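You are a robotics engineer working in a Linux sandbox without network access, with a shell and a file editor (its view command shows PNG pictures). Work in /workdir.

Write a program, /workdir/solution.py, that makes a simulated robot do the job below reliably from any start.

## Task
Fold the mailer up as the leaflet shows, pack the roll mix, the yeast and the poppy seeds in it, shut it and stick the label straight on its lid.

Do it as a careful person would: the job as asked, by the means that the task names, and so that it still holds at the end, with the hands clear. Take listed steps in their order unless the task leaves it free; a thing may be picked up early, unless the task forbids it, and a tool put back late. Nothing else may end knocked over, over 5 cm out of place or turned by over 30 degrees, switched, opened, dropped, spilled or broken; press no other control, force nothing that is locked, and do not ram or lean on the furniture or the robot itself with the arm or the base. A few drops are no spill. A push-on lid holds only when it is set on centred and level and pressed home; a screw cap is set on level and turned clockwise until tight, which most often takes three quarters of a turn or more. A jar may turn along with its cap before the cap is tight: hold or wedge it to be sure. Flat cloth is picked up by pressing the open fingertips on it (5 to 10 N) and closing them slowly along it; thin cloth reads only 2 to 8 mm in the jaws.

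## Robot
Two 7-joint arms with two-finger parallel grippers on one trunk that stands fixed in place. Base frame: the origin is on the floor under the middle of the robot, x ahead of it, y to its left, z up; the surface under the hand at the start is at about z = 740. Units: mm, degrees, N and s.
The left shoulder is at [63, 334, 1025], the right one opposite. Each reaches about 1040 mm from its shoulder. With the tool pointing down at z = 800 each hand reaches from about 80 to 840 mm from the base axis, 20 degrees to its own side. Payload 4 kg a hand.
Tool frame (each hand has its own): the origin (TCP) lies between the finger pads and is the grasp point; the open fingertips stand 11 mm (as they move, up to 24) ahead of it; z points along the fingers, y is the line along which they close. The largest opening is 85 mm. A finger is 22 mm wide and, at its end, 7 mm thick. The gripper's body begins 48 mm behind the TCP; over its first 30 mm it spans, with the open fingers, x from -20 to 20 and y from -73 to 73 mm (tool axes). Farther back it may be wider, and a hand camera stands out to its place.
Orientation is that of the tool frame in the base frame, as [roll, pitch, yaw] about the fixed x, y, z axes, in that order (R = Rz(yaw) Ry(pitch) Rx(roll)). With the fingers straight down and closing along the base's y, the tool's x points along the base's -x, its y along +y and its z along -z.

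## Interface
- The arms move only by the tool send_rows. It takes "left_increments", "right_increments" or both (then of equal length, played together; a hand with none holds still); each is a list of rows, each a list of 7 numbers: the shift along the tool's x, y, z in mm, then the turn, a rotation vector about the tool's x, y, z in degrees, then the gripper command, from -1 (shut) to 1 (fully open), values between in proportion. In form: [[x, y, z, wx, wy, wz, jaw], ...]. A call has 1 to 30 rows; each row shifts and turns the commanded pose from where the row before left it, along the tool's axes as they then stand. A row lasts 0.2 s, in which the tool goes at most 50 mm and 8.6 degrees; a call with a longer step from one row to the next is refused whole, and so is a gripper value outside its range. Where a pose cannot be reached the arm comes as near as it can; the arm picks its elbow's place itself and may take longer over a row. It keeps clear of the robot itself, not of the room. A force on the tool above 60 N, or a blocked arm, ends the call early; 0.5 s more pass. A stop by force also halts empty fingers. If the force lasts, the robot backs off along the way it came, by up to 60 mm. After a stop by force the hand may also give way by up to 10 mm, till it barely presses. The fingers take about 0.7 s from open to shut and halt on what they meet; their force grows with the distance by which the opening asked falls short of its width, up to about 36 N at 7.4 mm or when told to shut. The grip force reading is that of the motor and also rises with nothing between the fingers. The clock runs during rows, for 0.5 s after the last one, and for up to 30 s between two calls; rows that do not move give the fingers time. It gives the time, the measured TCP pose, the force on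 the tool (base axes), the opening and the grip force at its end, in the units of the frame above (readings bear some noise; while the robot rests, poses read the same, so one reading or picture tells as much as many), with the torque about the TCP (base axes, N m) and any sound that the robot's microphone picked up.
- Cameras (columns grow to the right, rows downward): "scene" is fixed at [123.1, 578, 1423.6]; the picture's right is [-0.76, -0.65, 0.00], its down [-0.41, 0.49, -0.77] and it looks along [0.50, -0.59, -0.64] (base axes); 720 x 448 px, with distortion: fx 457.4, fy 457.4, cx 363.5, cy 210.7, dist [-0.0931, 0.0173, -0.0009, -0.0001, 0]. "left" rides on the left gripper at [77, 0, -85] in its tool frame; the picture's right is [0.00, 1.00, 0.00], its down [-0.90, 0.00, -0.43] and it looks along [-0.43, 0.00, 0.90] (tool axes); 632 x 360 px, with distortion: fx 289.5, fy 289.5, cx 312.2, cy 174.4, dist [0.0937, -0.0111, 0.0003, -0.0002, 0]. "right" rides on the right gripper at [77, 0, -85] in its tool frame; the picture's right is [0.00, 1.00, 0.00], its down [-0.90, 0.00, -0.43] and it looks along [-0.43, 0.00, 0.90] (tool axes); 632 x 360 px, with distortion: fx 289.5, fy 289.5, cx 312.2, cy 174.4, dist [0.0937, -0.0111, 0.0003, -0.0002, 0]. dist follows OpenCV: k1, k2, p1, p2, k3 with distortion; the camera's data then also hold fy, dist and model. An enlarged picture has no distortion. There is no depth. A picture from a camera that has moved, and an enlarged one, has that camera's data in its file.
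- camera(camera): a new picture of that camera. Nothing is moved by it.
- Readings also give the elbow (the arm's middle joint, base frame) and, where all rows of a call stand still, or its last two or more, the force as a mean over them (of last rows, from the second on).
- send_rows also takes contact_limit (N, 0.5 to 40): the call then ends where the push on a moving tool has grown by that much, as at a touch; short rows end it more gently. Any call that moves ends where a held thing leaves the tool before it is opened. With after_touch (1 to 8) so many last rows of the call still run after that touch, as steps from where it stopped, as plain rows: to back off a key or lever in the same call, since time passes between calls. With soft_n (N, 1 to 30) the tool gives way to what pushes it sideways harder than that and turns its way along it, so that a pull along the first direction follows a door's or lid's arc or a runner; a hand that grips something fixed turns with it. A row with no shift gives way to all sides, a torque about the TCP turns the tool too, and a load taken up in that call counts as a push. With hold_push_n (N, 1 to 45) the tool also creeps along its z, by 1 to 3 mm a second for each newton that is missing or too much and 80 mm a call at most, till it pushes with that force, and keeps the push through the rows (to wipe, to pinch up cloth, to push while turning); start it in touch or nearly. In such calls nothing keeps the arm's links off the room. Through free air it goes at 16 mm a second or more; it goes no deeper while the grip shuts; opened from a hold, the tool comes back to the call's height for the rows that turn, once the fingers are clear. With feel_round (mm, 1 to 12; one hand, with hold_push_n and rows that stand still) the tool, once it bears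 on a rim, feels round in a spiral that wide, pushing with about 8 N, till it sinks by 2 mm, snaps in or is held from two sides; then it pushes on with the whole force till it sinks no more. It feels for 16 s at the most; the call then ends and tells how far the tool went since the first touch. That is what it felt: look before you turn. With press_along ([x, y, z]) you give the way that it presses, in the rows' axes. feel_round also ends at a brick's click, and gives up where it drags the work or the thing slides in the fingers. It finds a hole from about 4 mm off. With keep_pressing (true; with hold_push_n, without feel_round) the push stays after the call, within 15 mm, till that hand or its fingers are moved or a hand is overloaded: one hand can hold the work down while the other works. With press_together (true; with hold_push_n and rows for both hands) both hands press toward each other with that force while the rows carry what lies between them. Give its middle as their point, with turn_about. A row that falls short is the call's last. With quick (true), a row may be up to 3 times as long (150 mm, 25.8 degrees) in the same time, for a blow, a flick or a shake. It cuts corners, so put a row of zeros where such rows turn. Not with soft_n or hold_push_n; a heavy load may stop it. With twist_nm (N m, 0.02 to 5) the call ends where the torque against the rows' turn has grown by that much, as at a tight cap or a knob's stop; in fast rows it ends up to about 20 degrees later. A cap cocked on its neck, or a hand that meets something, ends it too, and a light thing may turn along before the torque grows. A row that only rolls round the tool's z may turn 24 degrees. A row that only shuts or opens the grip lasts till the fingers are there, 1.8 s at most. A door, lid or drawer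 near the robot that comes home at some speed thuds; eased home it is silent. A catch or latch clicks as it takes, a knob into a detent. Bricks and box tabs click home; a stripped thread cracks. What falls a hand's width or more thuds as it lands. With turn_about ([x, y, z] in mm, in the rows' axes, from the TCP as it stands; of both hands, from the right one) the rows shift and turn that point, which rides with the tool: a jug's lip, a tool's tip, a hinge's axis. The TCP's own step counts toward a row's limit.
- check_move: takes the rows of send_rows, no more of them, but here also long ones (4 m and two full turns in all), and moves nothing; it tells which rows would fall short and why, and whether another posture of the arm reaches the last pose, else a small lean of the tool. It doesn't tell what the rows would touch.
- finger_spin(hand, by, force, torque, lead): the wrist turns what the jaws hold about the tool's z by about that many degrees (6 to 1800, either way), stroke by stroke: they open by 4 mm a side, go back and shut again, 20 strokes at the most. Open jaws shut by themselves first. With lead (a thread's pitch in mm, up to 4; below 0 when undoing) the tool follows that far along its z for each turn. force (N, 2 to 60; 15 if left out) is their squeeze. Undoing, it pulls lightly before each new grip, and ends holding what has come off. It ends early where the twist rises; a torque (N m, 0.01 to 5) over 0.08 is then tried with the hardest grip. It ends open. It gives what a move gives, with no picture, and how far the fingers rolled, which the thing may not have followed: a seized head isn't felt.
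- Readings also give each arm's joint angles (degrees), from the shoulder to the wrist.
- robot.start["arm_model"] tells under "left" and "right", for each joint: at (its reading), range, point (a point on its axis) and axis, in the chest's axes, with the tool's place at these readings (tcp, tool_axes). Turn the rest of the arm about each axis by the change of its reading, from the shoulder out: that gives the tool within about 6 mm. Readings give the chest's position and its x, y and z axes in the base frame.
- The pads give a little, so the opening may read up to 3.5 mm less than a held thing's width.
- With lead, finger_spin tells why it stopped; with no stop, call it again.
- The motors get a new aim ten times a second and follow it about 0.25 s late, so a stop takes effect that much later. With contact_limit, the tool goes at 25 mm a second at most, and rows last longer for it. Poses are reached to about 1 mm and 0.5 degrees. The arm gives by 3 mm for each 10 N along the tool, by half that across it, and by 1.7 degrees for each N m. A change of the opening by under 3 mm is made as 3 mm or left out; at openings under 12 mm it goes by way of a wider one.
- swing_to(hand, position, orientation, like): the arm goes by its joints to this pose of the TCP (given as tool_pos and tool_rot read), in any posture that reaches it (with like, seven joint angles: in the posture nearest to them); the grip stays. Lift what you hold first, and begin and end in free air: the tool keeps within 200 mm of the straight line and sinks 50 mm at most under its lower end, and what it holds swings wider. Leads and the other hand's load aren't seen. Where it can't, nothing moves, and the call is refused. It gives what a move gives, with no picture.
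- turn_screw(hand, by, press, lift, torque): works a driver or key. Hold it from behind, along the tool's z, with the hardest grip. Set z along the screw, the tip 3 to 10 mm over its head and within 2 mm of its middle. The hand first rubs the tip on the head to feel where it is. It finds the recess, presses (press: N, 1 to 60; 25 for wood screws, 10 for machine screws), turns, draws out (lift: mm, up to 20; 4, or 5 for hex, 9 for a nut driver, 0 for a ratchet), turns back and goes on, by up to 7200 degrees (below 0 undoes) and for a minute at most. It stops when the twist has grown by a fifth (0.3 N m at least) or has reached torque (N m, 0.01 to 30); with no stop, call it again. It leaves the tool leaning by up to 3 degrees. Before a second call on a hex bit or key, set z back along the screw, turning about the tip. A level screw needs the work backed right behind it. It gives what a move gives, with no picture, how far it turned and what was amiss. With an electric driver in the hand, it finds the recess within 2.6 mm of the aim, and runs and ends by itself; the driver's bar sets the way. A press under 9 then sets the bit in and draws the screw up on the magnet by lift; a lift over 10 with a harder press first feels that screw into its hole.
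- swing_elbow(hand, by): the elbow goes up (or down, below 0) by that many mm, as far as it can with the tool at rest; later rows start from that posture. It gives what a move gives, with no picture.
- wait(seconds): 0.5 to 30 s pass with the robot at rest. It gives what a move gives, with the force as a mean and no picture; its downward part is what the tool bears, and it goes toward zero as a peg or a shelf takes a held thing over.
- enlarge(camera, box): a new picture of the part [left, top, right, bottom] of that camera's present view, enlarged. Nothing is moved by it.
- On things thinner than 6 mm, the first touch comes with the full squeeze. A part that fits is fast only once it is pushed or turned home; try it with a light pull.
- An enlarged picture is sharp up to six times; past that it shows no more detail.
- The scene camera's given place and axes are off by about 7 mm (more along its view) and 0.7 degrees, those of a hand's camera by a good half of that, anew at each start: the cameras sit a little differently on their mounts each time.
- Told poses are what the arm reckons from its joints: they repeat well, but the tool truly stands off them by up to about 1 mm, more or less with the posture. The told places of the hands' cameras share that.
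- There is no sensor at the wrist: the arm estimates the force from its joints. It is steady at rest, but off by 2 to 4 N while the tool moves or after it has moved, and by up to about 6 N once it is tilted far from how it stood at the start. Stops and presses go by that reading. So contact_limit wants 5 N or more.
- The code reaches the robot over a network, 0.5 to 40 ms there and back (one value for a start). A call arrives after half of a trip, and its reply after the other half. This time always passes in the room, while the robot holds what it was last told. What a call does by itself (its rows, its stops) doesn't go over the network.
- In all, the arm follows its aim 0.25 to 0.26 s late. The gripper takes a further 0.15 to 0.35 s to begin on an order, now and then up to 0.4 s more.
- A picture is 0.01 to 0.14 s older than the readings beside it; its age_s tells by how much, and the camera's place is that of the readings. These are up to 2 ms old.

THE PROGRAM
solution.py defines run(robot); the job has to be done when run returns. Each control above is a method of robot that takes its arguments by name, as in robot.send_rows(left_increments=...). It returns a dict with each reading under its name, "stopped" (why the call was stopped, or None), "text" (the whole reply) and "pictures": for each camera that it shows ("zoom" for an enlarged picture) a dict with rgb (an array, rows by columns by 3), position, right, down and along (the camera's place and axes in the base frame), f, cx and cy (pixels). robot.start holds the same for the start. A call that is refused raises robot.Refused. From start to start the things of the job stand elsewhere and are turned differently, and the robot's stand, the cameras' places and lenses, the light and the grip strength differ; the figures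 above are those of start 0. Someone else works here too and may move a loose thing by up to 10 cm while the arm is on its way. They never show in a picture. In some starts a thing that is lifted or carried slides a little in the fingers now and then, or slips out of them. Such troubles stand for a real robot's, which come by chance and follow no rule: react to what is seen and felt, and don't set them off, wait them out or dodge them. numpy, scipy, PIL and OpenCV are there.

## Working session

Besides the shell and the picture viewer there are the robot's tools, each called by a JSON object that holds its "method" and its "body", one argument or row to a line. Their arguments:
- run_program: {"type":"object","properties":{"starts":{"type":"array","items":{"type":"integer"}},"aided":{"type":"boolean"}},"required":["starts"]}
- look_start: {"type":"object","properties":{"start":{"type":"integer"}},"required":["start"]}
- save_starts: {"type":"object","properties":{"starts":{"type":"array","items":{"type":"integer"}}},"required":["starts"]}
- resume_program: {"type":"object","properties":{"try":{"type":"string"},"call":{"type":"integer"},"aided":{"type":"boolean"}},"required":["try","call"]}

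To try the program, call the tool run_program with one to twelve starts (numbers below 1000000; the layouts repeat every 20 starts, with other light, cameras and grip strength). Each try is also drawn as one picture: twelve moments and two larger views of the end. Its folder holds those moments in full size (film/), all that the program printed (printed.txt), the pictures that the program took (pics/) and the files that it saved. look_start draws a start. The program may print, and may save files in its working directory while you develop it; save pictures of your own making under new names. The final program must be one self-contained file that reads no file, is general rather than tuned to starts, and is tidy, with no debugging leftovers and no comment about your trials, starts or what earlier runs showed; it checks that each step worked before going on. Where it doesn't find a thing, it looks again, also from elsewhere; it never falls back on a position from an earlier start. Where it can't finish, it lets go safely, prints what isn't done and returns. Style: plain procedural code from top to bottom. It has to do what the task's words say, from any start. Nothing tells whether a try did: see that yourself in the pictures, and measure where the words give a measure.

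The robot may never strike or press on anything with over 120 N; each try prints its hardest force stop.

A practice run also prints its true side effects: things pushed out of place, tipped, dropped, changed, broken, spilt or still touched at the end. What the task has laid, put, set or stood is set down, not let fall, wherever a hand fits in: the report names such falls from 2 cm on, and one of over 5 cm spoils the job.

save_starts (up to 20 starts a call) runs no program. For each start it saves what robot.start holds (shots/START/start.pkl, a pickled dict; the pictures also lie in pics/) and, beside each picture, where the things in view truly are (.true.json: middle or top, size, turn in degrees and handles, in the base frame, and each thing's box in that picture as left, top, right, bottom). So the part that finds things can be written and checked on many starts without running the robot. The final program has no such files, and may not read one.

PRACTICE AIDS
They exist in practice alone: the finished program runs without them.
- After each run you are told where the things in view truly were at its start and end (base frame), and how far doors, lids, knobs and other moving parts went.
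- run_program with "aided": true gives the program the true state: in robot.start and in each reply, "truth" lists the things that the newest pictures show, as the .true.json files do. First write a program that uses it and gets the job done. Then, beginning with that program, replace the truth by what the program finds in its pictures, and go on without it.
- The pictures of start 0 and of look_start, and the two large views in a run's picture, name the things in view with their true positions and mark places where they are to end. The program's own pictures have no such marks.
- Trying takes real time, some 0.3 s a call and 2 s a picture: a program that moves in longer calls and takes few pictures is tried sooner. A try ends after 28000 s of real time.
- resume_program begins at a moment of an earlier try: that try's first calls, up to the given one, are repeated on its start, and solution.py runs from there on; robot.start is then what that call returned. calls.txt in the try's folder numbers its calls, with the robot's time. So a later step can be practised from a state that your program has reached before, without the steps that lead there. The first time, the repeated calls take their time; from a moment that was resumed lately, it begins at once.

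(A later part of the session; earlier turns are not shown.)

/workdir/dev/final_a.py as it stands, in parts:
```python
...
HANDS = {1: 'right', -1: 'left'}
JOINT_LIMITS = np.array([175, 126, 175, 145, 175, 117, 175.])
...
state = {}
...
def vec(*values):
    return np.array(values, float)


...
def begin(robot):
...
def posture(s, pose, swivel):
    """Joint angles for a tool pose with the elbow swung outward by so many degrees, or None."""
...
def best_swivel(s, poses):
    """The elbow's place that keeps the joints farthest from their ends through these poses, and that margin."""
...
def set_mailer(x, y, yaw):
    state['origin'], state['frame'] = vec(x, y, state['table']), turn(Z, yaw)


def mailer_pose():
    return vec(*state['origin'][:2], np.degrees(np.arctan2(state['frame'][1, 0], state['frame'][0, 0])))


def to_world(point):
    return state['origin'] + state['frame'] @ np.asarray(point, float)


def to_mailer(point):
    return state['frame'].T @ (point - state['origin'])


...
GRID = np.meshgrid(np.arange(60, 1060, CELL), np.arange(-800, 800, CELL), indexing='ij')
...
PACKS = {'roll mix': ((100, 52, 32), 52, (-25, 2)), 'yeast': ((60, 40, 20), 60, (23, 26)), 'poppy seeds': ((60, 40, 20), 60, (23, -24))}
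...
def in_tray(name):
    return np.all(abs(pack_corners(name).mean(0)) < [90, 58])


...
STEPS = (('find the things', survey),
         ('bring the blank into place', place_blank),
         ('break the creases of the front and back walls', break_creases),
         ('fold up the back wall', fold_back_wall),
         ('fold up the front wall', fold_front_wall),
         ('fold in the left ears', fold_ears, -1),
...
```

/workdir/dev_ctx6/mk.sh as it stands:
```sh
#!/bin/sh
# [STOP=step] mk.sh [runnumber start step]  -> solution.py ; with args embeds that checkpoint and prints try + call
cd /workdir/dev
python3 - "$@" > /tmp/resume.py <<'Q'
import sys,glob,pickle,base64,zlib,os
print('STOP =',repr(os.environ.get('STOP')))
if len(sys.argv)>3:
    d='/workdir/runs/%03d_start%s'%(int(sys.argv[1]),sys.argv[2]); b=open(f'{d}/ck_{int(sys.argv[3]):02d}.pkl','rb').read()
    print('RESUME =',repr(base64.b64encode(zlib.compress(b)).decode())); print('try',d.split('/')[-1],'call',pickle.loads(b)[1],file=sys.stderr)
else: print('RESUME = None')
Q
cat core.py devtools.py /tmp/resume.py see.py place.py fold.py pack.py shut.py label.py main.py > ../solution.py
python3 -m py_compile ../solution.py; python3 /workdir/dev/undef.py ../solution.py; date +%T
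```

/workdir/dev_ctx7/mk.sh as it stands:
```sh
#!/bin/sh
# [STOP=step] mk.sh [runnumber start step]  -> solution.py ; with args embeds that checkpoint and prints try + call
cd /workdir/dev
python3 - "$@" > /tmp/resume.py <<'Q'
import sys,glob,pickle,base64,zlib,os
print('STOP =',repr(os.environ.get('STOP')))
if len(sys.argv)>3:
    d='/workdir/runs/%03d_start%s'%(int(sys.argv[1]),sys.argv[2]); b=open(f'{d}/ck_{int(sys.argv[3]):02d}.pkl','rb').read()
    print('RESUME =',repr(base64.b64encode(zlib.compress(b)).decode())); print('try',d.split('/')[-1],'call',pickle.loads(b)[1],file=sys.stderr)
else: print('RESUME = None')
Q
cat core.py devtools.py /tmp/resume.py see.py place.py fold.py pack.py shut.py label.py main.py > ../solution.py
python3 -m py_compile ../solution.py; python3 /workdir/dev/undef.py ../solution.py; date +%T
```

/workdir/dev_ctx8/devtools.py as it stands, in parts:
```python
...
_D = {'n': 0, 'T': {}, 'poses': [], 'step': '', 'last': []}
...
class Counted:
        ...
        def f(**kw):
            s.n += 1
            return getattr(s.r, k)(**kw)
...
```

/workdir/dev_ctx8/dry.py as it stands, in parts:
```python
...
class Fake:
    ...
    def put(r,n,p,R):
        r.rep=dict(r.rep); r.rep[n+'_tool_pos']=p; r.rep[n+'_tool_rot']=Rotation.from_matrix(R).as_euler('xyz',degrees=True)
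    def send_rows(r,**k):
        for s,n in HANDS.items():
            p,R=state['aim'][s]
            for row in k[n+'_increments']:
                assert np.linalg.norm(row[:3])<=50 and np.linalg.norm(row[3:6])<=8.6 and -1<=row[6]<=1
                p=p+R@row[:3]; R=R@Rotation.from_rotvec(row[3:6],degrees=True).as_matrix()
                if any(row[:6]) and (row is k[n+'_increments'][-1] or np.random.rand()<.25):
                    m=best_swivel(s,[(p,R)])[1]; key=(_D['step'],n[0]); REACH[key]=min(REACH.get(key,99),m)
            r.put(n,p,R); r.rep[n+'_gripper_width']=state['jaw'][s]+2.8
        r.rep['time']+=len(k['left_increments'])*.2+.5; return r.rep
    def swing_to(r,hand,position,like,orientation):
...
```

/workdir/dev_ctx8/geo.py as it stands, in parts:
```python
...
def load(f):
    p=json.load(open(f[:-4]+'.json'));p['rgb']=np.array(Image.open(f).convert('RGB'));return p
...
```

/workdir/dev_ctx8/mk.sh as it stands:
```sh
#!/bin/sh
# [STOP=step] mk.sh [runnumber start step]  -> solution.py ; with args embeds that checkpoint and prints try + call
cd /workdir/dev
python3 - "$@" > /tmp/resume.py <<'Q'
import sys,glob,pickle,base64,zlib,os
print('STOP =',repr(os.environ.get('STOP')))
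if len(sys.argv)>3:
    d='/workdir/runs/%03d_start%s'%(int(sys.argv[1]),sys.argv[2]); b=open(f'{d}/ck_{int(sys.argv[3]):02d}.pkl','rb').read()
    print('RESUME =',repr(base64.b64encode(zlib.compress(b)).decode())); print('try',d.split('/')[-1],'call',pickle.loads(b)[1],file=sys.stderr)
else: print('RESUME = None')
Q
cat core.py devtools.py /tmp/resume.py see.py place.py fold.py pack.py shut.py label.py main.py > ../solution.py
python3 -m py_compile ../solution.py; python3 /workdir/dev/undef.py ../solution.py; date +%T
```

```bash
cd /workdir; cat dev/pack.py dev/shut.py dev/label.py
```

```text
# ---------------------------------------------------------------- packing

# Each pack's size, the width that the jaws close on, and where it is laid in the mailer.
PACKS = {'roll mix': ((100, 52, 32), 52, (-25, 2)), 'yeast': ((60, 40, 20), 60, (23, 26)), 'poppy seeds': ((60, 40, 20), 60, (23, -24))}
# The part of the floor that each may take up and still leave room for the next ones, the wings and the tuck flap.
BERTHS = {'roll mix': ((-85, -54), (13, 64)), 'yeast': ((-85, -1), (85, 64)), 'poppy seeds': ((-85, -54), (85, 64))}
PITCH = 15


def pack_shape(name):
    return box_shape(*PACKS[name][0])


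def find_pack(name, pictures, allowed=True):
    return find(pictures, name, pack_shape(name), range(-90, 90, 6), allowed)


def seek_pack(name):
    """Look for a pack where it last lay, then all over the table."""
    places = [state['packs'][name]] + [to_world([u, v, 0]) for u, v in ((-260, 0), (-260, 200), (-440, 200), (-440, 0), (0, 0))]
    for place in places:
        if place is not None:
            place = find_pack(name, [look_down(-1, place)], state['bare'] & (GRID[0] > state['edge']) & around(place, 170))
        if place is not None:
            state['packs'][name] = place
            return place
    raise Failed(f'the {name} is not found')


def pack_corners(name):
    """A pack's plan in the mailer's frame."""
    return (placed(pack_shape(name)[0], state['packs'][name]) - state['origin']) @ state['frame'][:, :2]


def in_tray(name):
    return np.all(abs(pack_corners(name).mean(0)) < [90, 58])


def in_berth(name):
    low, high = BERTHS[name]
    return np.all((pack_corners(name) > low) & (pack_corners(name) < high))


def pack_grip(name, middle, heading, lift=0):
    """The hand's pose on a pack that lies on the table, with its camera toward a heading."""
    size, width, _ = PACKS[name]
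    axes = turn(Z, heading) @ stance(X, PITCH, 0)
    return vec(*middle[:2], state['table'] + size[2] - 12 + lift) - axes @ spot(axes, width), axes


def packing_heading():
    return mailer_pose()[2] - 90


def grip_heading(name, place, route):
    """Of the headings at which the jaws fit a pack, the one that best suits the arm and keeps the camera clear."""
    size, width, _ = PACKS[name]
    home, shape = packing_heading(), present_shape()
    room = clearance(state['bare'] > footprint(shape[shape[..., 2].max(1) > 100], mailer_pose()))

    def worth(heading):
        camera = on_grid(vec(*place[:2], 0) + turn(Z, heading) @ vec(110, 0, 0))
        margin = best_swivel(-1, [pack_grip(name, place, heading)] + route(place, heading))[1]
        return min(margin, 12) + min(sample(room, camera[None, None])[0, 0], 45) / 4 - abs(heading - home) / 40

    return max(home + wrap(place[2] + 90 * (width == size[0]) - home, 180) + vec(-180, 0, 180), key=worth)


def free_place(name, taken):
    """The nearest place for a pack outside an area that has room round it."""
    place = state['packs'][name]
    room = clearance(state['bare'] > (taken | packs_footprint(15, name) | (GRID[0] < max(state['edge'], 250))))
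    worth = 10 * np.minimum(room, np.hypot(*PACKS[name][0][:2]) / 2 + 14) - np.hypot(GRID[0] - place[0], GRID[1] - place[1])
    best = (worth - 3 * np.maximum(np.hypot(GRID[0] - 60, GRID[1] - 330) - 580, 0)).argmax()
    return vec(GRID[0].flat[best], GRID[1].flat[best], place[2])


def draw_clear(name):
    """Draw a pack that the fingers cannot get round away from its neighbours, under a fingertip."""
    place, target = state['packs'][name], free_place(name, footprint(present_shape(), mailer_pose(), 35))
    axes = upright(state['aim'][-1][1])
    top = vec(*place[:2], state['table'] + PACKS[name][0][2]) - axes @ spot(axes), axes
    state['jaw'][-1] = 0
    move(-1, above(top, 120))
    move(-1, above(top, 3), contact_limit=8)
    press_down(8, -1)
    shift(-1, (target - place) * 1.1, step=8)
    state['packs'][name] = target


def between_fingers(name, heading):
    """Whether a pack still lies where the fingers came down. In shade only its top shows its colour."""
    picture, along, place, size = photograph(-1), turn(Z, heading)[:, 0], state['packs'][name], PACKS[name][0]
    offsets = [max(range(-48, 49, 3), key=lambda off: agreement([picture], name, placed(shape, place + along * off)))
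               for shape in (box_shape(*size), box_shape(*size, foot=size[2]))]
    note('between', offsets)  # DEV
    found_there_twice = np.hypot(*(place - state['reached'])[:2]) < 5
    state['reached'] = place
    return found_there_twice or min(map(abs, offsets)) <= 6


def reach_pack(name, route):
    """Bring the open fingers down round a pack; returns the hand's heading, or None if the pack is not between them."""
    place = state['packs'][name]
    heading = grip_heading(name, place, route)
    turn_hand(-1, PACKS[name][1] + (8 if in_tray(name) else 18), pack_grip(name, place, heading), *route(place, heading))
    move(-1, in_reach(-1, pack_grip(name, place, heading, 260)), in_reach(-1, pack_grip(name, place, heading, 75)))
    closer = find_pack(name, [photograph(-1)], around(place, 20))
    if closer is None or abs(wrap(closer[2] - place[2], 180)) > 15:
        return None
    heading += wrap(closer[2] - place[2], 180)
    place = state['packs'][name] = closer
    if not move(-1, pack_grip(name, place, heading, 45), pack_grip(name, place, heading), contact_limit=8):
        if np.hypot(*(seek_pack(name) - place)[:2]) < 10 and not in_tray(name):
            draw_clear(name)
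        return None
    return heading if between_fingers(name, heading) else None


def carry(name, *poses, **options):
    """Move with a pack in the fingers; if it slips out, note where, and return False."""
    if move(-1, *poses, carrying=True, **options) and opening(-1) > PACKS[name][1] - 1.8:
        return True
    where('lost', name, 'left', 'scene')  # DEV
    state['packs'][name] = vec(*measured(-1)[0][:2], 0)
    return False


def pick_up(name, route):
    """Pick a pack up and carry it along a route; returns whether it has arrived."""
    heading = reach_pack(name, route)
    if heading is None:
        return False
    place = state['packs'][name]
    set_jaw(-1, PACKS[name][1] - 3)
    note('grip', name, round(heading), opening(-1), state['reply']['left_grip_force'])  # DEV
    return carry(name, pack_grip(name, place, heading, 10), step=5) and carry(name, *route(place, heading), step=30)


def set_down(name, lift):
    """Lower a pack that is so high over the floor until it stands, and let go of it; returns False if it meets something first."""
    start = state['aim'][-1]
    move(-1, above(start, -lift - 1), step=5, contact_limit=6, carrying=True)
    log('laid')  # DEV
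    if opening(-1) > PACKS[name][1] - 1.8 and start[0][2] - measured(-1)[0][2] < lift - 14:
        return not carry(name, start, step=15)
    state['packs'][name] = vec(*(start[0] + start[1] @ spot(start[1], PACKS[name][1]))[:2], 0)
    set_jaw(-1, PACKS[name][1] + 6)
    return True


def set_aside(name, taken):
    """Move a pack to the nearest free place outside an area."""
    def route(place, heading):
        return [pack_grip(name, middle, heading, 40) for middle in (place, free_place(name, taken))]

    for _ in range(5):
        seek_pack(name)
        if name not in packs_within(taken):
            return
        if pick_up(name, route):
            check(set_down(name, 40), f'the {name} cannot be set down')
    raise Failed(f'the {name} cannot be moved out of the way')


def watch_tray():
    """The right hand's camera keeps the tray in view while the left hand packs it."""
    state['jaw'][1] = 62
    hover(1, (to_world([215, -20, 265]), upright(state['aim'][1][1])))
    if not look(1):
        view(1)
        move(1, (to_world([215, -20, 265]), state['aim'][1][1]))


def put_in(name):
    u, v = PACKS[name][2]

    def route(place, heading):
        """The hand turns well away from the lid's wing, or above the walls if the pack lies in or by the tray."""
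        home, lies = packing_heading(), to_mailer(vec(*place[:2], 0))
        if lies[0] > -190 and lies[1] < 70:
            return [pack_grip(name, place, heading, 74), pack_grip(name, to_world([min(lies[0], u), v, 0]), home, 74)]
        aside, beside = to_world([min(lies[0], -290), lies[1], 0]), to_world([-290, v, 0])
        return [pack_grip(name, place, heading, 40)] + [
            pack_grip(name, aside + (beside - aside) * k, heading + (home - heading) * k, 40) for k in np.linspace(0, 1, 6)]

    for _ in range(8):
        seek_pack(name)
        if in_berth(name):
            return
        if not pick_up(name, route):
            continue
        for _ in range(3):
            watch_tray()
            over = [to_world([min(max(tip(-1)[0], -190), u), v, 0]), to_world([u, v, 0])]
            if not carry(name, *[pack_grip(name, point, packing_heading(), 74) for point in over], step=30) or set_down(name, 71):
                break
        else:
            raise Failed(f'the {name} does not go down into the tray')
    raise Failed(f'the {name} cannot be put into the tray')


def push_roll_mix():
    """Slide the roll mix to the left, with the tray held: far enough for the small packs, but not under the lid's wing."""
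    axes = stance(-Y, -8, -PITCH)
    for _ in range(3):
        if pack_corners('roll mix')[:, 0].max() < -15:
            return
        set_to_work(-1, 'rim', 0, at([22, 2, 16], axes))
        move(-1, at([22, 2, 160], axes), at([22, 2, 60], axes))
        check(move(-1, at([22, 2, 16], axes), contact_limit=8), 'there is no room for a finger beside the roll mix')
        move(-1, at([-6.5, 2, 16], axes), at([6, 2, 16], axes), step=10)
        release()
        state['packs']['roll mix'] = vec(*to_world([-48, 2, 0])[:2], 0)
        watch_tray()
        seek_pack('roll mix')
    raise Failed('the roll mix does not slide aside')


def pack(name):
    release()
    park(-1)
    if state['aim'][1][1][:, 0] @ state['frame'][:, 0] < 0.9:
        turn_hand(1, 62, hold_pose(1, 'rim'))
    watch_tray()
    put_in(name)
    if name == 'roll mix':
        push_roll_mix()
    where('packed', name, 'left')  # DEV


# ---------------------------------------------------------------- shutting

def fold_wing(s):
    """Wipe a wing of the upright lid round its crease and squeeze it against the lid."""
    axes, wing = stance(X * s, 55 * s, 0), HANDS[s] + ' wing'

    def pad(u, v, z=112, width=42):
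        return at([u * s, v, z], axes, width, pad=Y, lead=-X * s)

    set_to_work(s, 'rim', 42, pad(126, 78), pad(56, 33))
    expect(20, {wing: 95})
    move(s, pad(190, 78, 180), pad(160, 78))
    move(s, *[pad(87 + 40 * cos(a) + 1.5 * sin(a), 66 - 40 * sin(a) + 1.5 * cos(a)) for a in range(-15, 91, 15)], step=10)
    move(s, pad(75, 28), pad(64, 32.5), pad(56, 33), step=8)
    state['jaw'][s] = 13
    move(s, pad(56, 47.5, width=13), step=5)
    stay(8)
    log(f'squeezed {opening(s)}', HANDS[s])  # DEV
    set_jaw(s, 42)
    move(s, pad(64, 32.5), pad(75, 28), pad(100, 26), pad(150, 26, 170), step=14)
    move(s, pad(170, 0, 220))
    view(s)
    check(angle_of(wing) > 55, f'the {wing} springs back too far')
    expect(0, {wing: 96})


def fold_tuck():
    """Pinch the tuck flap and bend it forward, but not so far that it loses its spring."""
    def pinch(angle, u=52):
        lid = -min(angle / 8, 10)
        tuck = angle + lid
        return at([u, 59 - 114.7 * sin(lid) - 28 * sin(tuck), 59.7 + 114.7 * cos(lid) + 28 * cos(tuck)],
                  turn(X, tuck) @ stance(X, 76, 0))

    set_to_work(1, 'rim', 36, pinch(0, 130), pinch(0), pinch(60), pinch(122))
    first = np.clip(angle_of('tuck'), 0, 55)
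    move(1, above(pinch(first, 160), 40))
    raise_elbow(1, 560)
    move(1, pinch(first, 130))
    move(1, pinch(first), step=20)
    set_jaw(1, 0)
    log(f'tuck pinched {opening(1)}')  # DEV
    check(opening(1) > 1.4, 'the tuck flap is not between the fingers')
    expect(12, {'tuck': 30})
    for angles in np.split(np.linspace(first, 122, 17)[1:], 2):
        raise_elbow(1, 400)
        move(1, *[pinch(a) for a in angles], step=10)
    stay(6)
    log('tuck over', 'left')  # DEV
    check(opening(1) > 1.4, 'the tuck flap has slipped from the fingers')
    move(1, *[pinch(a) for a in range(118, 67, -10)], step=10)
    set_jaw(1, 24)
    move(1, pinch(68, 150), step=20)
    expect(8, {'tuck': 68})
    expect(3, {'lid': 0})
    view(1)


def shut_lid():
    """One finger brings the lid down and keeps it there while the other one pushes the tuck flap in behind the front wall."""
    axes = stance(X, 0, -18)

    def on_lid(angle, out):
        return at([0, 59 - out * sin(angle) + 1.5 * cos(angle), 59.7 + out * cos(angle) + 1.5 * sin(angle)], axes, 76, pad=-Y)

    def front(v, z, width=76):
        return at([0, v, z], axes, width, pad=Y)

    set_to_work(1, 'rim', 76, on_lid(-14, 110), front(-74, 42))
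    expect(15, {'lid': 70, 'tuck': 80})
    move(1, at([150, 60, 260], axes), above(on_lid(-14, 110), 90))
    move(1, on_lid(-14, 110), *[on_lid(a, np.interp(a, [0, 30, 72], [110, 100, 88])) for a in range(0, 81, 8)], step=14)
    stay(6)
    log('lid down', 'right')  # DEV
    for v, width in ((-98, 76), (-78, 76), (-68, 76), (-58, 76), (-48, 70)):
        state['jaw'][1] = width
        move(1, front(v, 64.5, width), step=5)
        note('in', v, push(1), measured(1)[0] - state['aim'][1][0])  # DEV
        if (measured(1)[0] - state['aim'][1][0])[2] > 9:
            expect(15, {'lid': 40, 'tuck': 68})
            state['jaw'][1] = 76
            move(1, front(-98, 64.5), front(-85, 140), step=10)
            raise Failed('the tuck flap jams')
    log(f'in{v}', 'right')  # DEV
    for width in (64, 58, 50):
        state['jaw'][1] = width
        move(1, front(-48, 64.5, width), step=2)
    log(f'w{width}', 'right')  # DEV
    move(1, front(-72, 64.5, 50), front(-74, 52, 50), step=5)
    move(1, front(-74, 42, 50), step=3)
    log('home', 'right')  # DEV
    stay(8)
    release()
    expect(10, {'lid': 90, 'tuck': 90})
    park(-1)
    view(1)
    log('alone', 'right', snap=True)  # DEV
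    check(angle_of('lid') > 76, 'the lid does not stay shut')
    expect(0, {'lid': 90, 'tuck': 90, 'left wing': 90, 'right wing': 90})


# ---------------------------------------------------------------- the label

LABEL_SIDE = 95
FEEDER_TOP = 75
# Where the fingertips pinch the label, in its own frame, and where it goes, in the mailer's.
LABEL_CORNER = vec(30, -41, 0)
LABEL_PLACE = vec(22, 2, 61.5)
# How it droops from a pinch at that corner: its middle's shift, its tilt about u and v, and its turn.
DROOP = vec(6, -3, -17, -21, -13, 0.3)


def find_label(pictures, height=FEEDER_TOP, allowed=True):
    """The place of the label where it lies level at a height; its front is the side toward the robot."""
    return find(pictures, 'label', box_shape(LABEL_SIDE, LABEL_SIDE, height, height - 0.5), range(-135, -45, 5), allowed)


def seek_label():
    for place in [state['feeder']] + [vec(x, y) for x, y in ((500, -250), (680, -250), (680, -430), (500, -430))]:
        if place is not None:
            place = find_label([look_down(1, place)])
        if place is not None:
            state['feeder'] = place
            return place
    raise Failed('the label is not found')


def label_on_lid():
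    """The middle of the label on the lid, in the mailer's frame, and its turn; or None."""
    place = find_label([look_down(-1, state['origin'])], LABEL_PLACE[2] - 1, footprint(present_shape(), mailer_pose()))
    return None if place is None else vec(*to_mailer(vec(*place[:2], 0))[:2], wrap(place[2] - mailer_pose()[2], 90))


def label_grip(heading, pitch=6):
    """Tool axes in the label's frame for a level pinch that comes from its front right."""
    z = vec(0, cos(pitch), -sin(pitch))
    return turn(Z, heading) @ np.column_stack([X, np.cross(z, X), z])


def on_feeder(place, heading, back=0, up=0):
    axes = turn(Z, place[2]) @ label_grip(heading)
    return placed(LABEL_CORNER + Z * (FEEDER_TOP - 1 + up), place) - axes @ (spot(axes) + Z * back), axes


def push_box(s, toward, distance):
    """Push the shut box across the table with the tips of the open fingers."""
    axes, half = stance(-toward, *(-8 * toward[:2])), abs(toward @ vec(99.5, 60.5, 0))

    def pose(gone, height):
        return at(toward * (gone - half) + Z * height, axes, 85, lead=toward)

    park(-s)
    prepare(s, 85, pose(-25, 25), pose(distance, 25))
    move(s, pose(-25, 130), pose(-25, 75))
    check(move(s, pose(-25, 25), contact_limit=10), 'there is no room for the fingers beside the box')
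    move(s, pose(distance, 25), step=15)
    move(s, pose(distance - 15, 25), pose(distance - 15, 130))
    set_mailer(*to_world(toward * distance)[:2], mailer_pose()[2])
    view(s)


def make_room_for_label():
    """The level hand needs the box well ahead of the robot and clear of the feeder."""
    goal = vec(560, max(seek_label()[1] + 400, 70))
    for s, toward, axis in ((1, -X, 1), (-1, Y, 0)):
        if state['origin'][axis] < goal[axis] - 10:
            push_box(s, toward, goal[axis] - state['origin'][axis])
    check(np.all(state['origin'][:2] > goal - 25), 'the box is not where the label can be laid on it')


def take_label():
    """Pinch the label's free corner and peel it off the feeder; returns the hand's heading in the label's frame."""
    place = seek_label()

    def way(heading):
        return [on_feeder(place, heading, 50, 150), on_feeder(place, heading, 50), on_feeder(place, heading),
                at(LABEL_PLACE + LABEL_CORNER, label_grip(heading, 16)), at(LABEL_PLACE + LABEL_CORNER + Z * 100, label_grip(heading))]

    def worth(heading):
        wrist = min((position - 309.5 * axes[:, 2])[0] for position, axes in way(heading))
        return min(best_swivel(1, way(heading))[1], (wrist - 140) / 4, 12) - abs(heading - 65) / 10

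    heading = max(range(35, 100, 5), key=worth)
    note('heading', heading, worth(heading))  # DEV
    state['jaw'][1] = 26
    swing(1, *way(heading))
    move(1, on_feeder(place, heading, 50, -4))
    move(1, on_feeder(place, heading), step=10)
    set_jaw(1, 0)
    move(1, on_feeder(place, heading, 0, 90), step=5)
    where('lifted', 'label', 'right', 'scene')  # DEV
    return heading


def hanging_label(corner):
    """How far the label in the right hand hangs from where it should, along u and v and in its turn."""
    picture, pinch = photograph(-1), tip(1)

    def sheet(values):
        droop = cv2.Rodrigues(np.radians([*(DROOP[3:5] + values[4:]), 0]))[0] @ turn(Z, DROOP[5])
        points = (box_shape(LABEL_SIDE, LABEL_SIDE, 0.2) @ droop.T + DROOP[:3] - corner) @ turn(Z, values[2]).T
        return (points + pinch + values[[0, 1, 3]]) @ state['frame'].T + state['origin']

    guess = max((vec(u, v, twist, 0, 0, 0) for u in (-10, 0, 10) for v in (-10, 0, 10) for twist in range(-30, 31, 6)),
                key=lambda values: agreement([picture], 'label', sheet(values)))
    values, _, matched = fit([picture], 'label', lambda values: [project(picture, sheet(values))], guess, [8, 8, 6, 1, 2, 2], (16, 8, 5, 3))
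    note(f'hanging {values} m={matched:.2f}')  # DEV
    check(matched > 0.4, 'the label is not seen in the fingers')
    return values[:3]


def lay_label():
    """Lower the label by its corner till it lies on the lid, tack its middle down and draw the fingers out."""
    def held(u, v, z, pitch=6):
        return at(LABEL_PLACE + corner + [u, v, z], label_grip(heading, pitch))

    watch, tacking = at([-60, 0, 130], stance(X, -55, 0)), stance(X, -20, 0)
    park(1)
    prepare(-1, 0, watch, at(LABEL_PLACE, tacking))
    if label_on_lid() is not None:
        return
    park(-1)
    corner, heading = LABEL_CORNER, take_label()
    move(-1, above(watch, 100), watch)
    move(1, held(-7, 7, 100), step=15, angle=4)
    for _ in range(3):
        move(1, held(-7, 7, 70), step=6, angle=2)
        stay(1)
        u, v, twist = hanging_label(corner)
        where('hang', 'label', 'left')  # DEV
        if np.hypot(u, v) < 3 and abs(twist) < 1.5:
            break
        corner, heading = corner - turn(Z, -twist) @ vec(u, v, 0), heading - twist
    move(1, *[held(*step) for step in ((-7, 7, 45), (-5, 4, 35, 9), (-3, 2, 25, 12), (-2, 0, 15, 15), (-2, -1, 10, 16))], step=3)
    where('laid', 'label', 'left')  # DEV
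    move(-1, at(LABEL_PLACE + Z * 28, tacking), at(LABEL_PLACE + Z * 8, tacking))
    press_down(12, -1)
    set_jaw(1, 16)
    back = -label_grip(heading, 0)[:2, 2]
    move(1, held(*back * 6, 16, 16), held(*back * 40, 16, 16), step=3)
    rise(100, -1)
    park(-1)
    shift(1, Z * 20)
    shift(1, vec(50, 0, 90))
    swing(1, park_pose(1, stance(-Y)))
    check(label_on_lid() is not None, 'the label is not on the lid')


def press_label():
    """Press the label on all over."""
    axes = stance(X)
    state['jaw'][-1] = 0
    label = label_on_lid()
    check(label is not None, 'the label is not on the lid')
    for u in (0, -32, 32):
        for v in (0, -32, 32):
            point = vec(*label[:2], LABEL_PLACE[2]) + turn(Z, label[2]) @ vec(u, v, 0)
            move(-1, at(point + Z * 12, axes))
            move(-1, at(point - Z * 12, axes), step=3, contact_limit=8)
            stay(0.6)
            rise(75, -1)
    view(-1)
    label = label_on_lid()
    note('label', label)  # DEV
    where('end', 'label', 'left')  # DEV
    log('end', 'left', 'scene', snap=True)  # DEV
    check(label is not None and abs(label[2]) < 5, 'the label is not straight on the lid')
    hover(-1, (to_world([-380, 0, 290]), state['aim'][-1][1]))
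```

```bash
cd /workdir; grep -n camera runs/066_start228/calls.txt | head -40 | cut -d: -f2 | tr '\n' ';'; echo; ls runs/066_start228/pics/*.png | xargs -n1 basename | tr '\n' ' '; cat dev/offline.py; cat dev/mont.py
```

```text
3 13.5 s camera;6 20.0 s camera;9 25.9 s camera;12 30.6 s camera;15 35.3 s camera;18 41.2 s camera;24 50.7 s camera;29 58.9 s camera;32 63.4 s camera;41 76.0 s camera;46 80.5 s camera;51 91.3 s camera;54 95.9 s camera;63 108.6 s camera;70 132.4 s camera;72 133.3 s camera;80 142.6 s camera;82 143.6 s camera;85 145.9 s camera;87 146.8 s camera;95 159.3 s camera;97 160.3 s camera;100 163.3 s camera;102 164.2 s camera;112 178.2 s camera;114 179.1 s camera;117 182.0 s camera;119 182.9 s camera;127 195.3 s camera;129 196.2 s camera;132 199.7 s camera;134 200.6 s camera;142 210.7 s camera;144 211.6 s camera;151 223.2 s camera;163 244.4 s camera;181 270.0 s camera;184 272.8 s camera;187 275.9 s camera;198 295.2 s camera;
000_left.png 000_right.png 000_scene.png 004_right.png 008_left.png 012_left.png 016_left.png 019_right.png 023_right.png 030_left.png 037_left.png 040_left.png 051_left.png 057_left.png 063_left.png 067_left.png 078_left.png 087_right.png 089_left.png 098_right.png 100_left.png 104_right.png 106_left.png 115_right.png 117_left.png 120_right.png 123_left.png 134_right.png 136_left.png 139_right.png 141_left.png 151_right.png 153_left.png 156_right.png 158_left.png 167_right.png 169_left.png 177_right.png 191_left.png 210_left.png 214_left.png 217_left.png 229_right.png 241_left.png 282_left.png 287_left.png 318_left.png 324_left.png 354_left.png 359_left.png 373_left.png 381_left.png 392_right.png 411_left.png 422_right.png 441_left.png 452_right.png 470_left.png 482_right.png import pickle,glob,time,sys
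exec(open('/workdir/dev/core.py').read()); exec(open('/workdir/dev/see.py').read()); exec(open('/workdir/dev/layouts.py').read())
np.set_printoptions(suppress=True,precision=1,linewidth=200)
def reset():
    state.update(table=740.,mount={s:np.zeros(6) for s in HANDS},card={s:vec(.22,.36) for s in HANDS})
def fake(poses,jaws):
    r={}
    for s,n in HANDS.items():
        r[n+'_tool_pos']=poses[s][0]; r[n+'_tool_rot']=Rotation.from_matrix(poses[s][1]).as_euler('xyz',degrees=True); r[n+'_gripper_width']=jaws[s]
    state['reply']=r
def survey052(n):
    V=pickle.load(open(f'/workdir/runs/052_start{n}/views.pkl','rb')); out=[]
    for i in range(0,6,2):
        fake({v[1]:v[4] for v in V[i:i+2]},{1:85,-1:85}); out+=[develop(v[1],v[2]) for v in V[i:i+2]]
    return out
def startpics(n):
    S=pickle.load(open(f'/workdir/shots/{n}/start.pkl','rb')); state['reply']=S
    return [develop(s,S['pictures'][h]) for s,h in HANDS.items()]
def overlay(p,solids,thing=None,k=1):
    im=p['rgb'].copy() if thing is None else np.dstack([likeness(p,thing)*255]*3)*.6+p['rgb']*.4
    im=im*(.5+.5*p['seen'][...,None]); im=cv2.resize(np.clip(im,0,255).astype('u1'),None,fx=k,fy=k,interpolation=cv2.INTER_CUBIC)
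    if solids is not None:
        m=draw((project(p,solids)+.5)*k-.5,im.shape[:2]); im[(m>0)&(cv2.erode(m,np.ones((3,3)))==0)]=(0,255,0)
    return im
def show(ims,cols,w=None):
    if w: ims=[cv2.resize(i,(w,int(w*i.shape[0]/i.shape[1])),interpolation=cv2.INTER_AREA) for i in ims]
    while len(ims)%cols: ims.append(ims[0]*0)
    cv2.imwrite('/tmp/a.png',np.vstack([np.hstack(ims[i:i+cols]) for i in range(0,len(ims),cols)])[...,::-1])
import json
CAMAX=np.column_stack([[0,1,0],[-0.9026,0,-0.4305],[-0.4305,0,0.9026]])
def pic(f,jaw=85,other=None):
    """a picture from a try's pics folder; the hand's pose follows from the camera's"""
    j=json.load(open(f[:-3]+'json')); j['rgb']=cv2.imread(f)[...,::-1]; s=1 if 'right' in f.split('/')[-1] else -1
    R=np.column_stack([j['right'],j['down'],j['along']])@CAMAX.T
    fake({s:(np.array(j['position'])-R@CAMERA,R),-s:other or (vec(-900,0,3000),np.eye(3))},{s:jaw,-s:85})
    return develop(s,j)
def survey_pics(d):
    return [pic(f) for f in sorted(glob.glob(d+'/pics/*_[lr]*.png')) if '/000_' not in f][:6]
import sys,glob
from PIL import Image, ImageDraw
# usage: mont.py cols width files...
cols=int(sys.argv[1]); w=int(sys.argv[2]); fs=sys.argv[3:]
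ims=[Image.open(f).convert('RGB') for f in fs]
ims=[i.resize((w,int(i.height*w/i.width)),Image.LANCZOS) for i in ims]
h=max(i.height for i in ims)
W=Image.new('RGB',(w*cols,h*((len(ims)+cols-1)//cols)))
for k,i in enumerate(ims):
    ImageDraw.Draw(i).text((3,3),fs[k].split('/')[-1][:-4],fill=(255,0,0))
    W.paste(i,(w*(k%cols),h*(k//cols)))
W.save('/tmp/a.png')
```

```bash
cd /workdir/runs/066_start228/pics; python3 ../../../dev/mont.py 3 500 191_left.png 210_left.png 214_left.png 217_left.png 229_right.png 241_left.png 282_left.png 287_left.png 318_left.png; sed -n 160,200p ../calls.txt | tr '\n' ';'
```

```text
160 241.3 s swing_to;161 243.5 s send_rows;162 244.4 s send_rows;163 244.4 s camera;164 246.6 s send_rows;165 247.7 s send_rows;166 248.8 s send_rows;167 249.9 s send_rows;168 251.0 s send_rows;169 253.7 s send_rows;170 255.1 s send_rows;171 256.2 s send_rows;172 257.4 s send_rows;173 260.6 s send_rows;174 261.9 s send_rows;175 263.2 s send_rows;176 264.1 s send_rows;177 265.4 s send_rows;178 267.4 s send_rows;179 269.1 s send_rows;180 270.0 s send_rows;181 270.0 s camera;182 271.9 s send_rows;183 272.8 s send_rows;184 272.8 s camera;185 275.0 s send_rows;186 275.9 s send_rows;187 275.9 s camera;188 278.5 s send_rows;189 282.4 s send_rows;190 284.7 s send_rows;191 287.1 s send_rows;192 288.2 s send_rows;193 289.1 s send_rows;194 290.4 s send_rows;195 291.3 s swing_to;196 293.6 s send_rows;197 295.2 s send_rows;198 295.2 s camera;199 296.6 s send_rows;200 302.3 s send_rows;
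```

View /tmp/a.png

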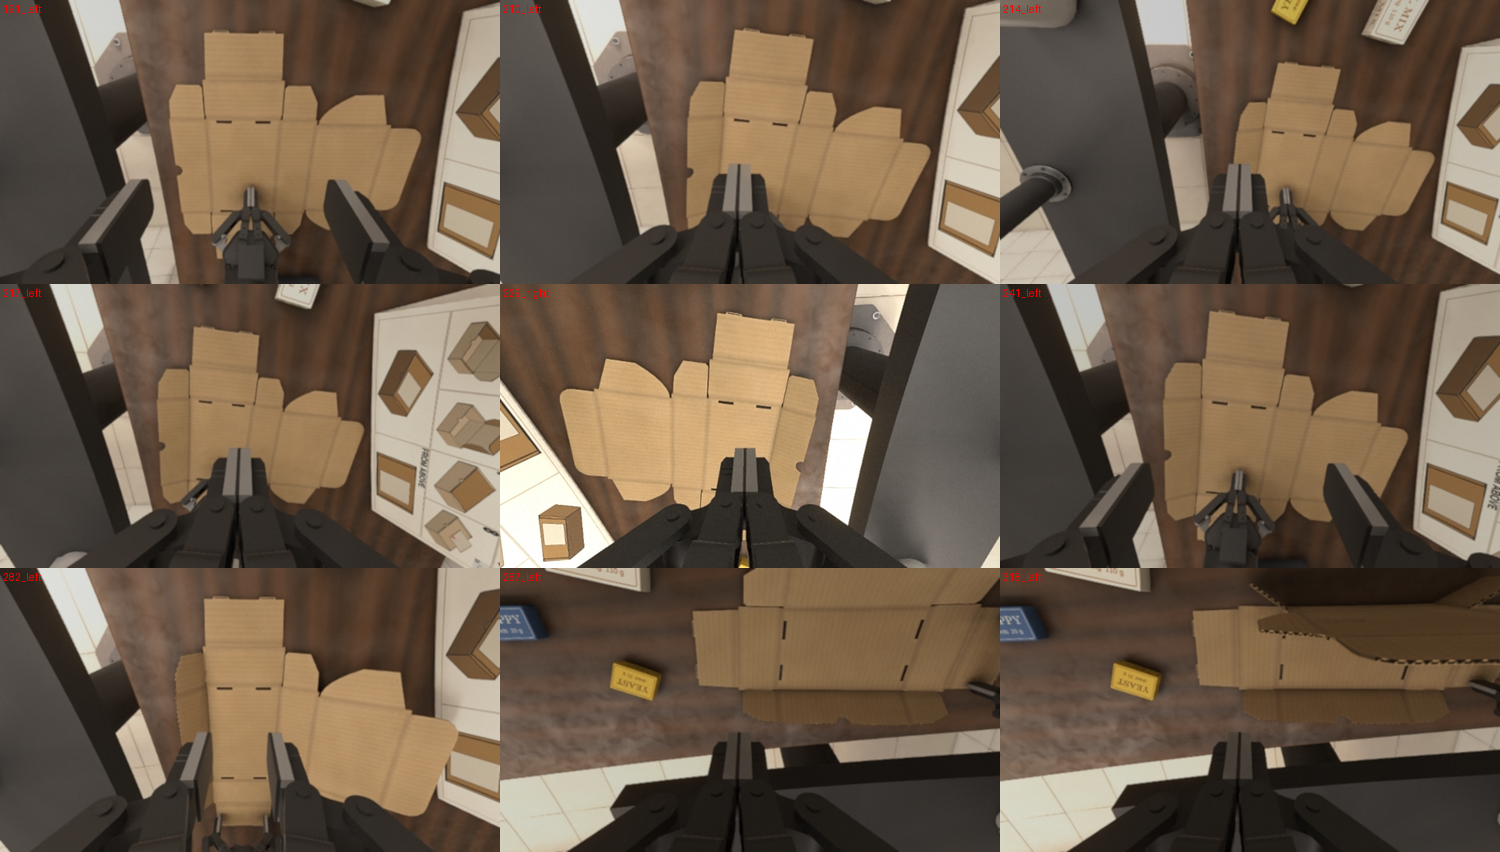

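```bash
cd /workdir; cp -r dev dev_ctx9; cat > dev/dry2.py <<'E'
# reach margins of all steps for given mailer poses (fake robot, needs dev build)
import sys; __name__='x'
exec(open('/workdir/dev/dry.py').read())
import traceback
class F2(Fake):
    def send_rows(r,**k):
        for s,n in HANDS.items():
            p,R=state['aim'][s]; rows=k[n+'_increments']
            for i,row in enumerate(rows):
                p=p+R@row[:3]; R=R@Rotation.from_rotvec(row[3:6],degrees=True).as_matrix()
                if any(row[:6]) and (i==len(rows)-1 or i%2==0):
                    span=np.linalg.norm(p-309.5*R[:,2]-vec(60,-330*s,1025)); key=(_D['step'],n[0])
                    j4=180-np.degrees(np.arccos(np.clip((420.8**2+314.3**2-span**2)/(2*420.8*314.3),-1,1)))
                    if j4>J4.get(key,(0,))[0]: J4[key]=(round(j4),tuple(int(x) for x in to_mailer(p+24*R[:,2]).round()))
                    if i==len(rows)-1 or i%6==0:
                        sw,m=best_swivel(s,[(p,R)])
                        if m<REACH.get(key,(99,))[0] and j4<137:
                            q=posture(s,(p,R),sw); REACH[key]=(round(m),'far' if q is None else 'j%d'%(np.argmin(JOINT_LIMITS-abs(q))+1),tuple(int(x) for x in to_mailer(p+24*R[:,2]).round()))
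            r.put(n,p,R); r.rep[n+'_gripper_width']=state['jaw'][s]+2.8; r.rep[n+'_elbow']=[0,0,1400]
        r.rep['time']+=len(k['left_increments'])*.2+.5; return r.rep
def go2(pose,steps):
    global photograph,look,press_down,push,log,where,note,find_pack,find_label,REACH,J4,hanging_label,label_on_lid,agreement
    REACH={};J4={}; S=pickle.load(open(f'/workdir/shots/1/start.pkl','rb')); begin(F2(S)); _D['poses']=[]
    out=[]; note=lambda *a: out.append(a[0]); log=where=photograph=lambda *a,**k:None; look=lambda *a:True; press_down=lambda *a:None; push=lambda s:vec(9,9,-9)
    set_mailer(*pose); state.update(edge=210,bare=np.ones(GRID[0].shape,bool),feeder=vec(600,-380,-90),goal=vec(*pose))
    state['packs']={n:vec(*to_world([-380,v,0])[:2],10) for n,v in zip(PACKS,(0,120,240))}
    agreement=lambda p,n,sol: -np.linalg.norm(sol[0,[0,2]].mean(0)[:2]-state['packs'][n][:2]); hanging_label=lambda c: vec(0,0,0)
    label_on_lid=lambda: vec(22,2,0) if 'heading' in out else None
    find_pack=lambda name,*a: vec(*state['packs'][name][:2],mailer_pose()[2]+90*(name=='roll mix')) if in_tray(name) else state['packs'][name]
    find_label=lambda *a: state['feeder']
    for i,(_,f,*args) in enumerate(STEPS):
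        if i<2 or i not in steps: continue
        _D['step']=str(i)
        try: f(*args)
        except Exception as e: print('   step',i,'EXC',repr(e))
    print(pose,'\n   j4:',{''.join(k):v for k,v in J4.items() if v[0]>=139},'\n   other:',{''.join(k):v for k,v in REACH.items() if v[0]<4},flush=True)
if True:
    from multiprocessing import Pool
    steps=eval(sys.argv[1]); poses=eval(sys.argv[2])
    def job(p): go2(p,steps)
    import os
    for k in range(0,len(poses),4):
        kids=[]
        for p in poses[k:k+4]:
            pid=os.fork()
            if not pid: job(p); os._exit(0)
            kids.append(pid)
        for pid in kids: os.waitpid(pid,0)
E
dev/mk.sh; nproc; time python3 dev/dry2.py "range(2,20)" "[(x,y,t) for x,y in ((405,-50),(405,20),(405,100),(405,200),(500,-50),(500,200)) for t in (-97,-83)]"
```

```text
11:40:54
2
(405, 20, -97) 
   j4: {'5l': (140, (-125, -113, 30)), '6r': (151, (125, -113, 30))} 
   other: {}
(405, -50, -97) 
   j4: {'6r': (153, (125, -113, 30))} 
   other: {}
(405, -50, -83) 
   j4: {'5l': (148, (-125, -113, 30)), '6r': (140, (125, -113, 30)), '10l': (141, (-290, 3, 57)), '12l': (145, (-290, -23, 43))} 
   other: {}
(405, 20, -83) 
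   j4: {'3l': (139, (-62, -52, 154)), '5l': (152, (-125, -113, 30)), '6r': (139, (125, -113, 30)), '10l': (145, (-297, 3, 57)), '11l': (141, (-290, 27, 43)), '12l': (149, (-290, -23, 43))} 
   other: {}
(405, 200, -83) 
   j4: {'2l': (141, (-28, -98, 6)), '4l': (143, (-28, -130, 22)), '5l': (144, (-125, -113, 30)), '10l': (145, (-314, 5, 57)), '11l': (141, (-290, 27, 43)), '12l': (150, (-290, -23, 43))} 
   other: {}
(405, 200, -97) 
   j4: {'2l': (142, (-28, -98, 6)), '4l': (144, (-28, -130, 22))} 
   other: {}
(405, 100, -97) 
   j4: {'6r': (143, (125, -113, 30))} 
   other: {}
(405, 100, -83) 
   j4: {'5l': (152, (-125, -113, 30)), '10l': (145, (-290, 3, 57)), '11l': (141, (-290, 27, 43)), '12l': (150, (-290, -23, 43))} 
   other: {}
(500, -50, -97) 
   j4: {} 
   other: {'3l': (-180, 'far', (-123, 245, 126))}
(500, 200, -83) 
   j4: {} 
   other: {}
(500, -50, -83) 
   j4: {} 
   other: {}
(500, 200, -97) 
   j4: {} 
   other: {'3l': (-180, 'far', (-123, 245, 126)), '12l': (-180, 'far', (-454, 231, 3))}
real	0m12.841s
user	0m24.574s
sys	0m0.482s
```

```bash
cd /workdir/runs/066_start221; python3 - <<'E'
L=[l.split() for l in open('calls.txt')]
t=[float(l[1]) for l in L]; print(len(L))
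out=[];prev=None;n=0
for i in range(1,len(L)):
    d=round(t[i]-t[i-1],1); k=L[i][3]
    if 330<i<1120: out.append(f"{i+1}:{d}" + ('' if k=='send_rows' else k[:3]))
print(' '.join(out[:130])); print('...'); print(' '.join(out[-260:-180]))
E
ls pics/*.png | xargs -n1 basename | tr '\n' ' ' | cut -c400-1200; grep -h "LEFT" /workdir/runs/06*/log.txt | cut -c1-200 | head -8
```

```text
1251
332:1.4 333:1.4 334:1.4 335:1.3 336:1.4 337:1.3 338:1.4 339:1.4 340:1.3 341:1.4 342:1.4 343:1.3 344:1.4 345:1.3 346:1.4 347:1.4 348:1.3 349:1.4 350:1.4 351:1.3 352:1.4 353:1.3 354:1.4 355:1.3 356:1.5 357:1.4 358:1.3 359:1.4 360:1.4 361:1.3 362:1.4 363:1.3 364:1.4 365:1.4 366:1.4 367:1.3 368:1.3 369:1.4 370:1.3 371:1.4 372:1.3 373:1.4 374:1.3 375:1.5 376:1.3 377:1.4 378:1.3 379:1.4 380:1.4 381:1.3 382:1.4 383:1.4 384:1.3 385:1.4 386:1.3 387:1.4 388:1.4 389:1.3 390:1.4 391:1.4 392:1.3 393:1.4 394:1.4 395:1.3 396:1.4 397:1.4 398:1.3 399:1.4 400:1.3 401:1.4 402:1.4 403:1.3 404:1.4 405:1.4 406:1.3 407:1.4 408:1.4 409:1.3 410:1.4 411:1.3 412:1.4 413:1.4 414:1.4 415:1.3 416:1.4 417:1.4 418:1.4 419:1.3 420:1.4 421:1.4 422:1.3 423:1.4 424:1.4 425:1.5 426:1.4 427:1.3 428:1.4 429:1.4 430:1.3 431:1.5 432:1.3 433:1.4 434:1.3 435:1.4 436:1.4 437:1.3 438:1.4 439:1.4 440:1.3 441:1.4 442:1.4 443:1.3 444:1.4 445:1.4 446:1.3 447:1.4 448:1.4 449:1.3 450:1.4 451:1.3 452:1.4 453:1.4 454:1.3 455:1.4 456:1.4 457:1.4 458:1.3 459:1.4 460:1.3 461:1.4
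...
861:3.1 862:1.2 863:1.6 864:0.9 865:1.3 866:1.0 867:0.7 868:0.7 869:0.7 870:0.8 871:0.7 872:0.7 873:0.8 874:0.7 875:5.5 876:2.4 877:1.3 878:1.5 879:4.2 880:1.1 881:1.1 882:1.2 883:1.4 884:2.0 885:0.7 886:2.0 887:1.1 888:1.9 889:1.1 890:1.0 891:0.9 892:0.9 893:0.9 894:1.6 895:0.8 896:1.7 897:2.0 898:2.1 899:2.1 900:1.7 901:0.9 902:0.1cam 903:1.0 904:2.7 905:1.6 906:0.1cam 907:2.9 908:13.9swi 909:2.9 910:0.9 911:0.1cam 912:3.7 913:0.9 914:0.0cam 915:2.4 916:0.9 917:3.1 918:0.7 919:0.9 920:0.0cam 921:2.6 922:3.6 923:2.1 924:1.6 925:1.5 926:0.9 927:0.1cam 928:1.1 929:2.5 930:1.6 931:2.0swi 932:1.7 933:1.0 934:0.0cam 935:1.2 936:5.7 937:1.0 938:0.9 939:1.6 940:0.7
1057_left.png 1062_left.png 1065_left.png 1071_right.png 1079_left.png 1086_right.png 1098_left.png 1110_left.png 1119_left.png 1131_right.png 1145_right.png 1150_right.png 1162_right.png 1168_right.png 1192_right.png 1196_right.png 1202_right.png 1209_right.png 1216_left.png 1223_left.png 1229_left.png 1233_left.png 1238_right.png 1249_left.png 1267_left.png 1271_left.png 1310_left.png 1314_left.png 141_left.png 147_left.png 179_left.png 184_left.png 215_left.png 221_left.png 236_left.png 243_left.png 254_right.png 269_right.png 274_right.png 848_left.png 859_right.png 865_left.png 869_left.png 873_left.png 880_right.png 896_right.png 907_left.png 959_right.png 963_left.png 968_left.png 971_left.png 977_right.png 985_left.png 992_right.png 
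610   ! ['stopped in row 4 (right hand): LEFT']
612   ! ['stopped in row 2 (right hand): LEFT']
614   ! ['stopped in row 1 (right hand): LEFT']
618   ! ['stopped in row 6 (right hand): LEFT']
625   ! ['heard: click, click', 'stopped in row 2 (right hand): LEFT']
747   ! ['stopped in row 3 (left hand): LEFT']
757   ! ['heard: click, click', 'stopped in row 2 (left hand): LEFT']
852   ! ['stopped in row 3 (right hand): LEFT']
```

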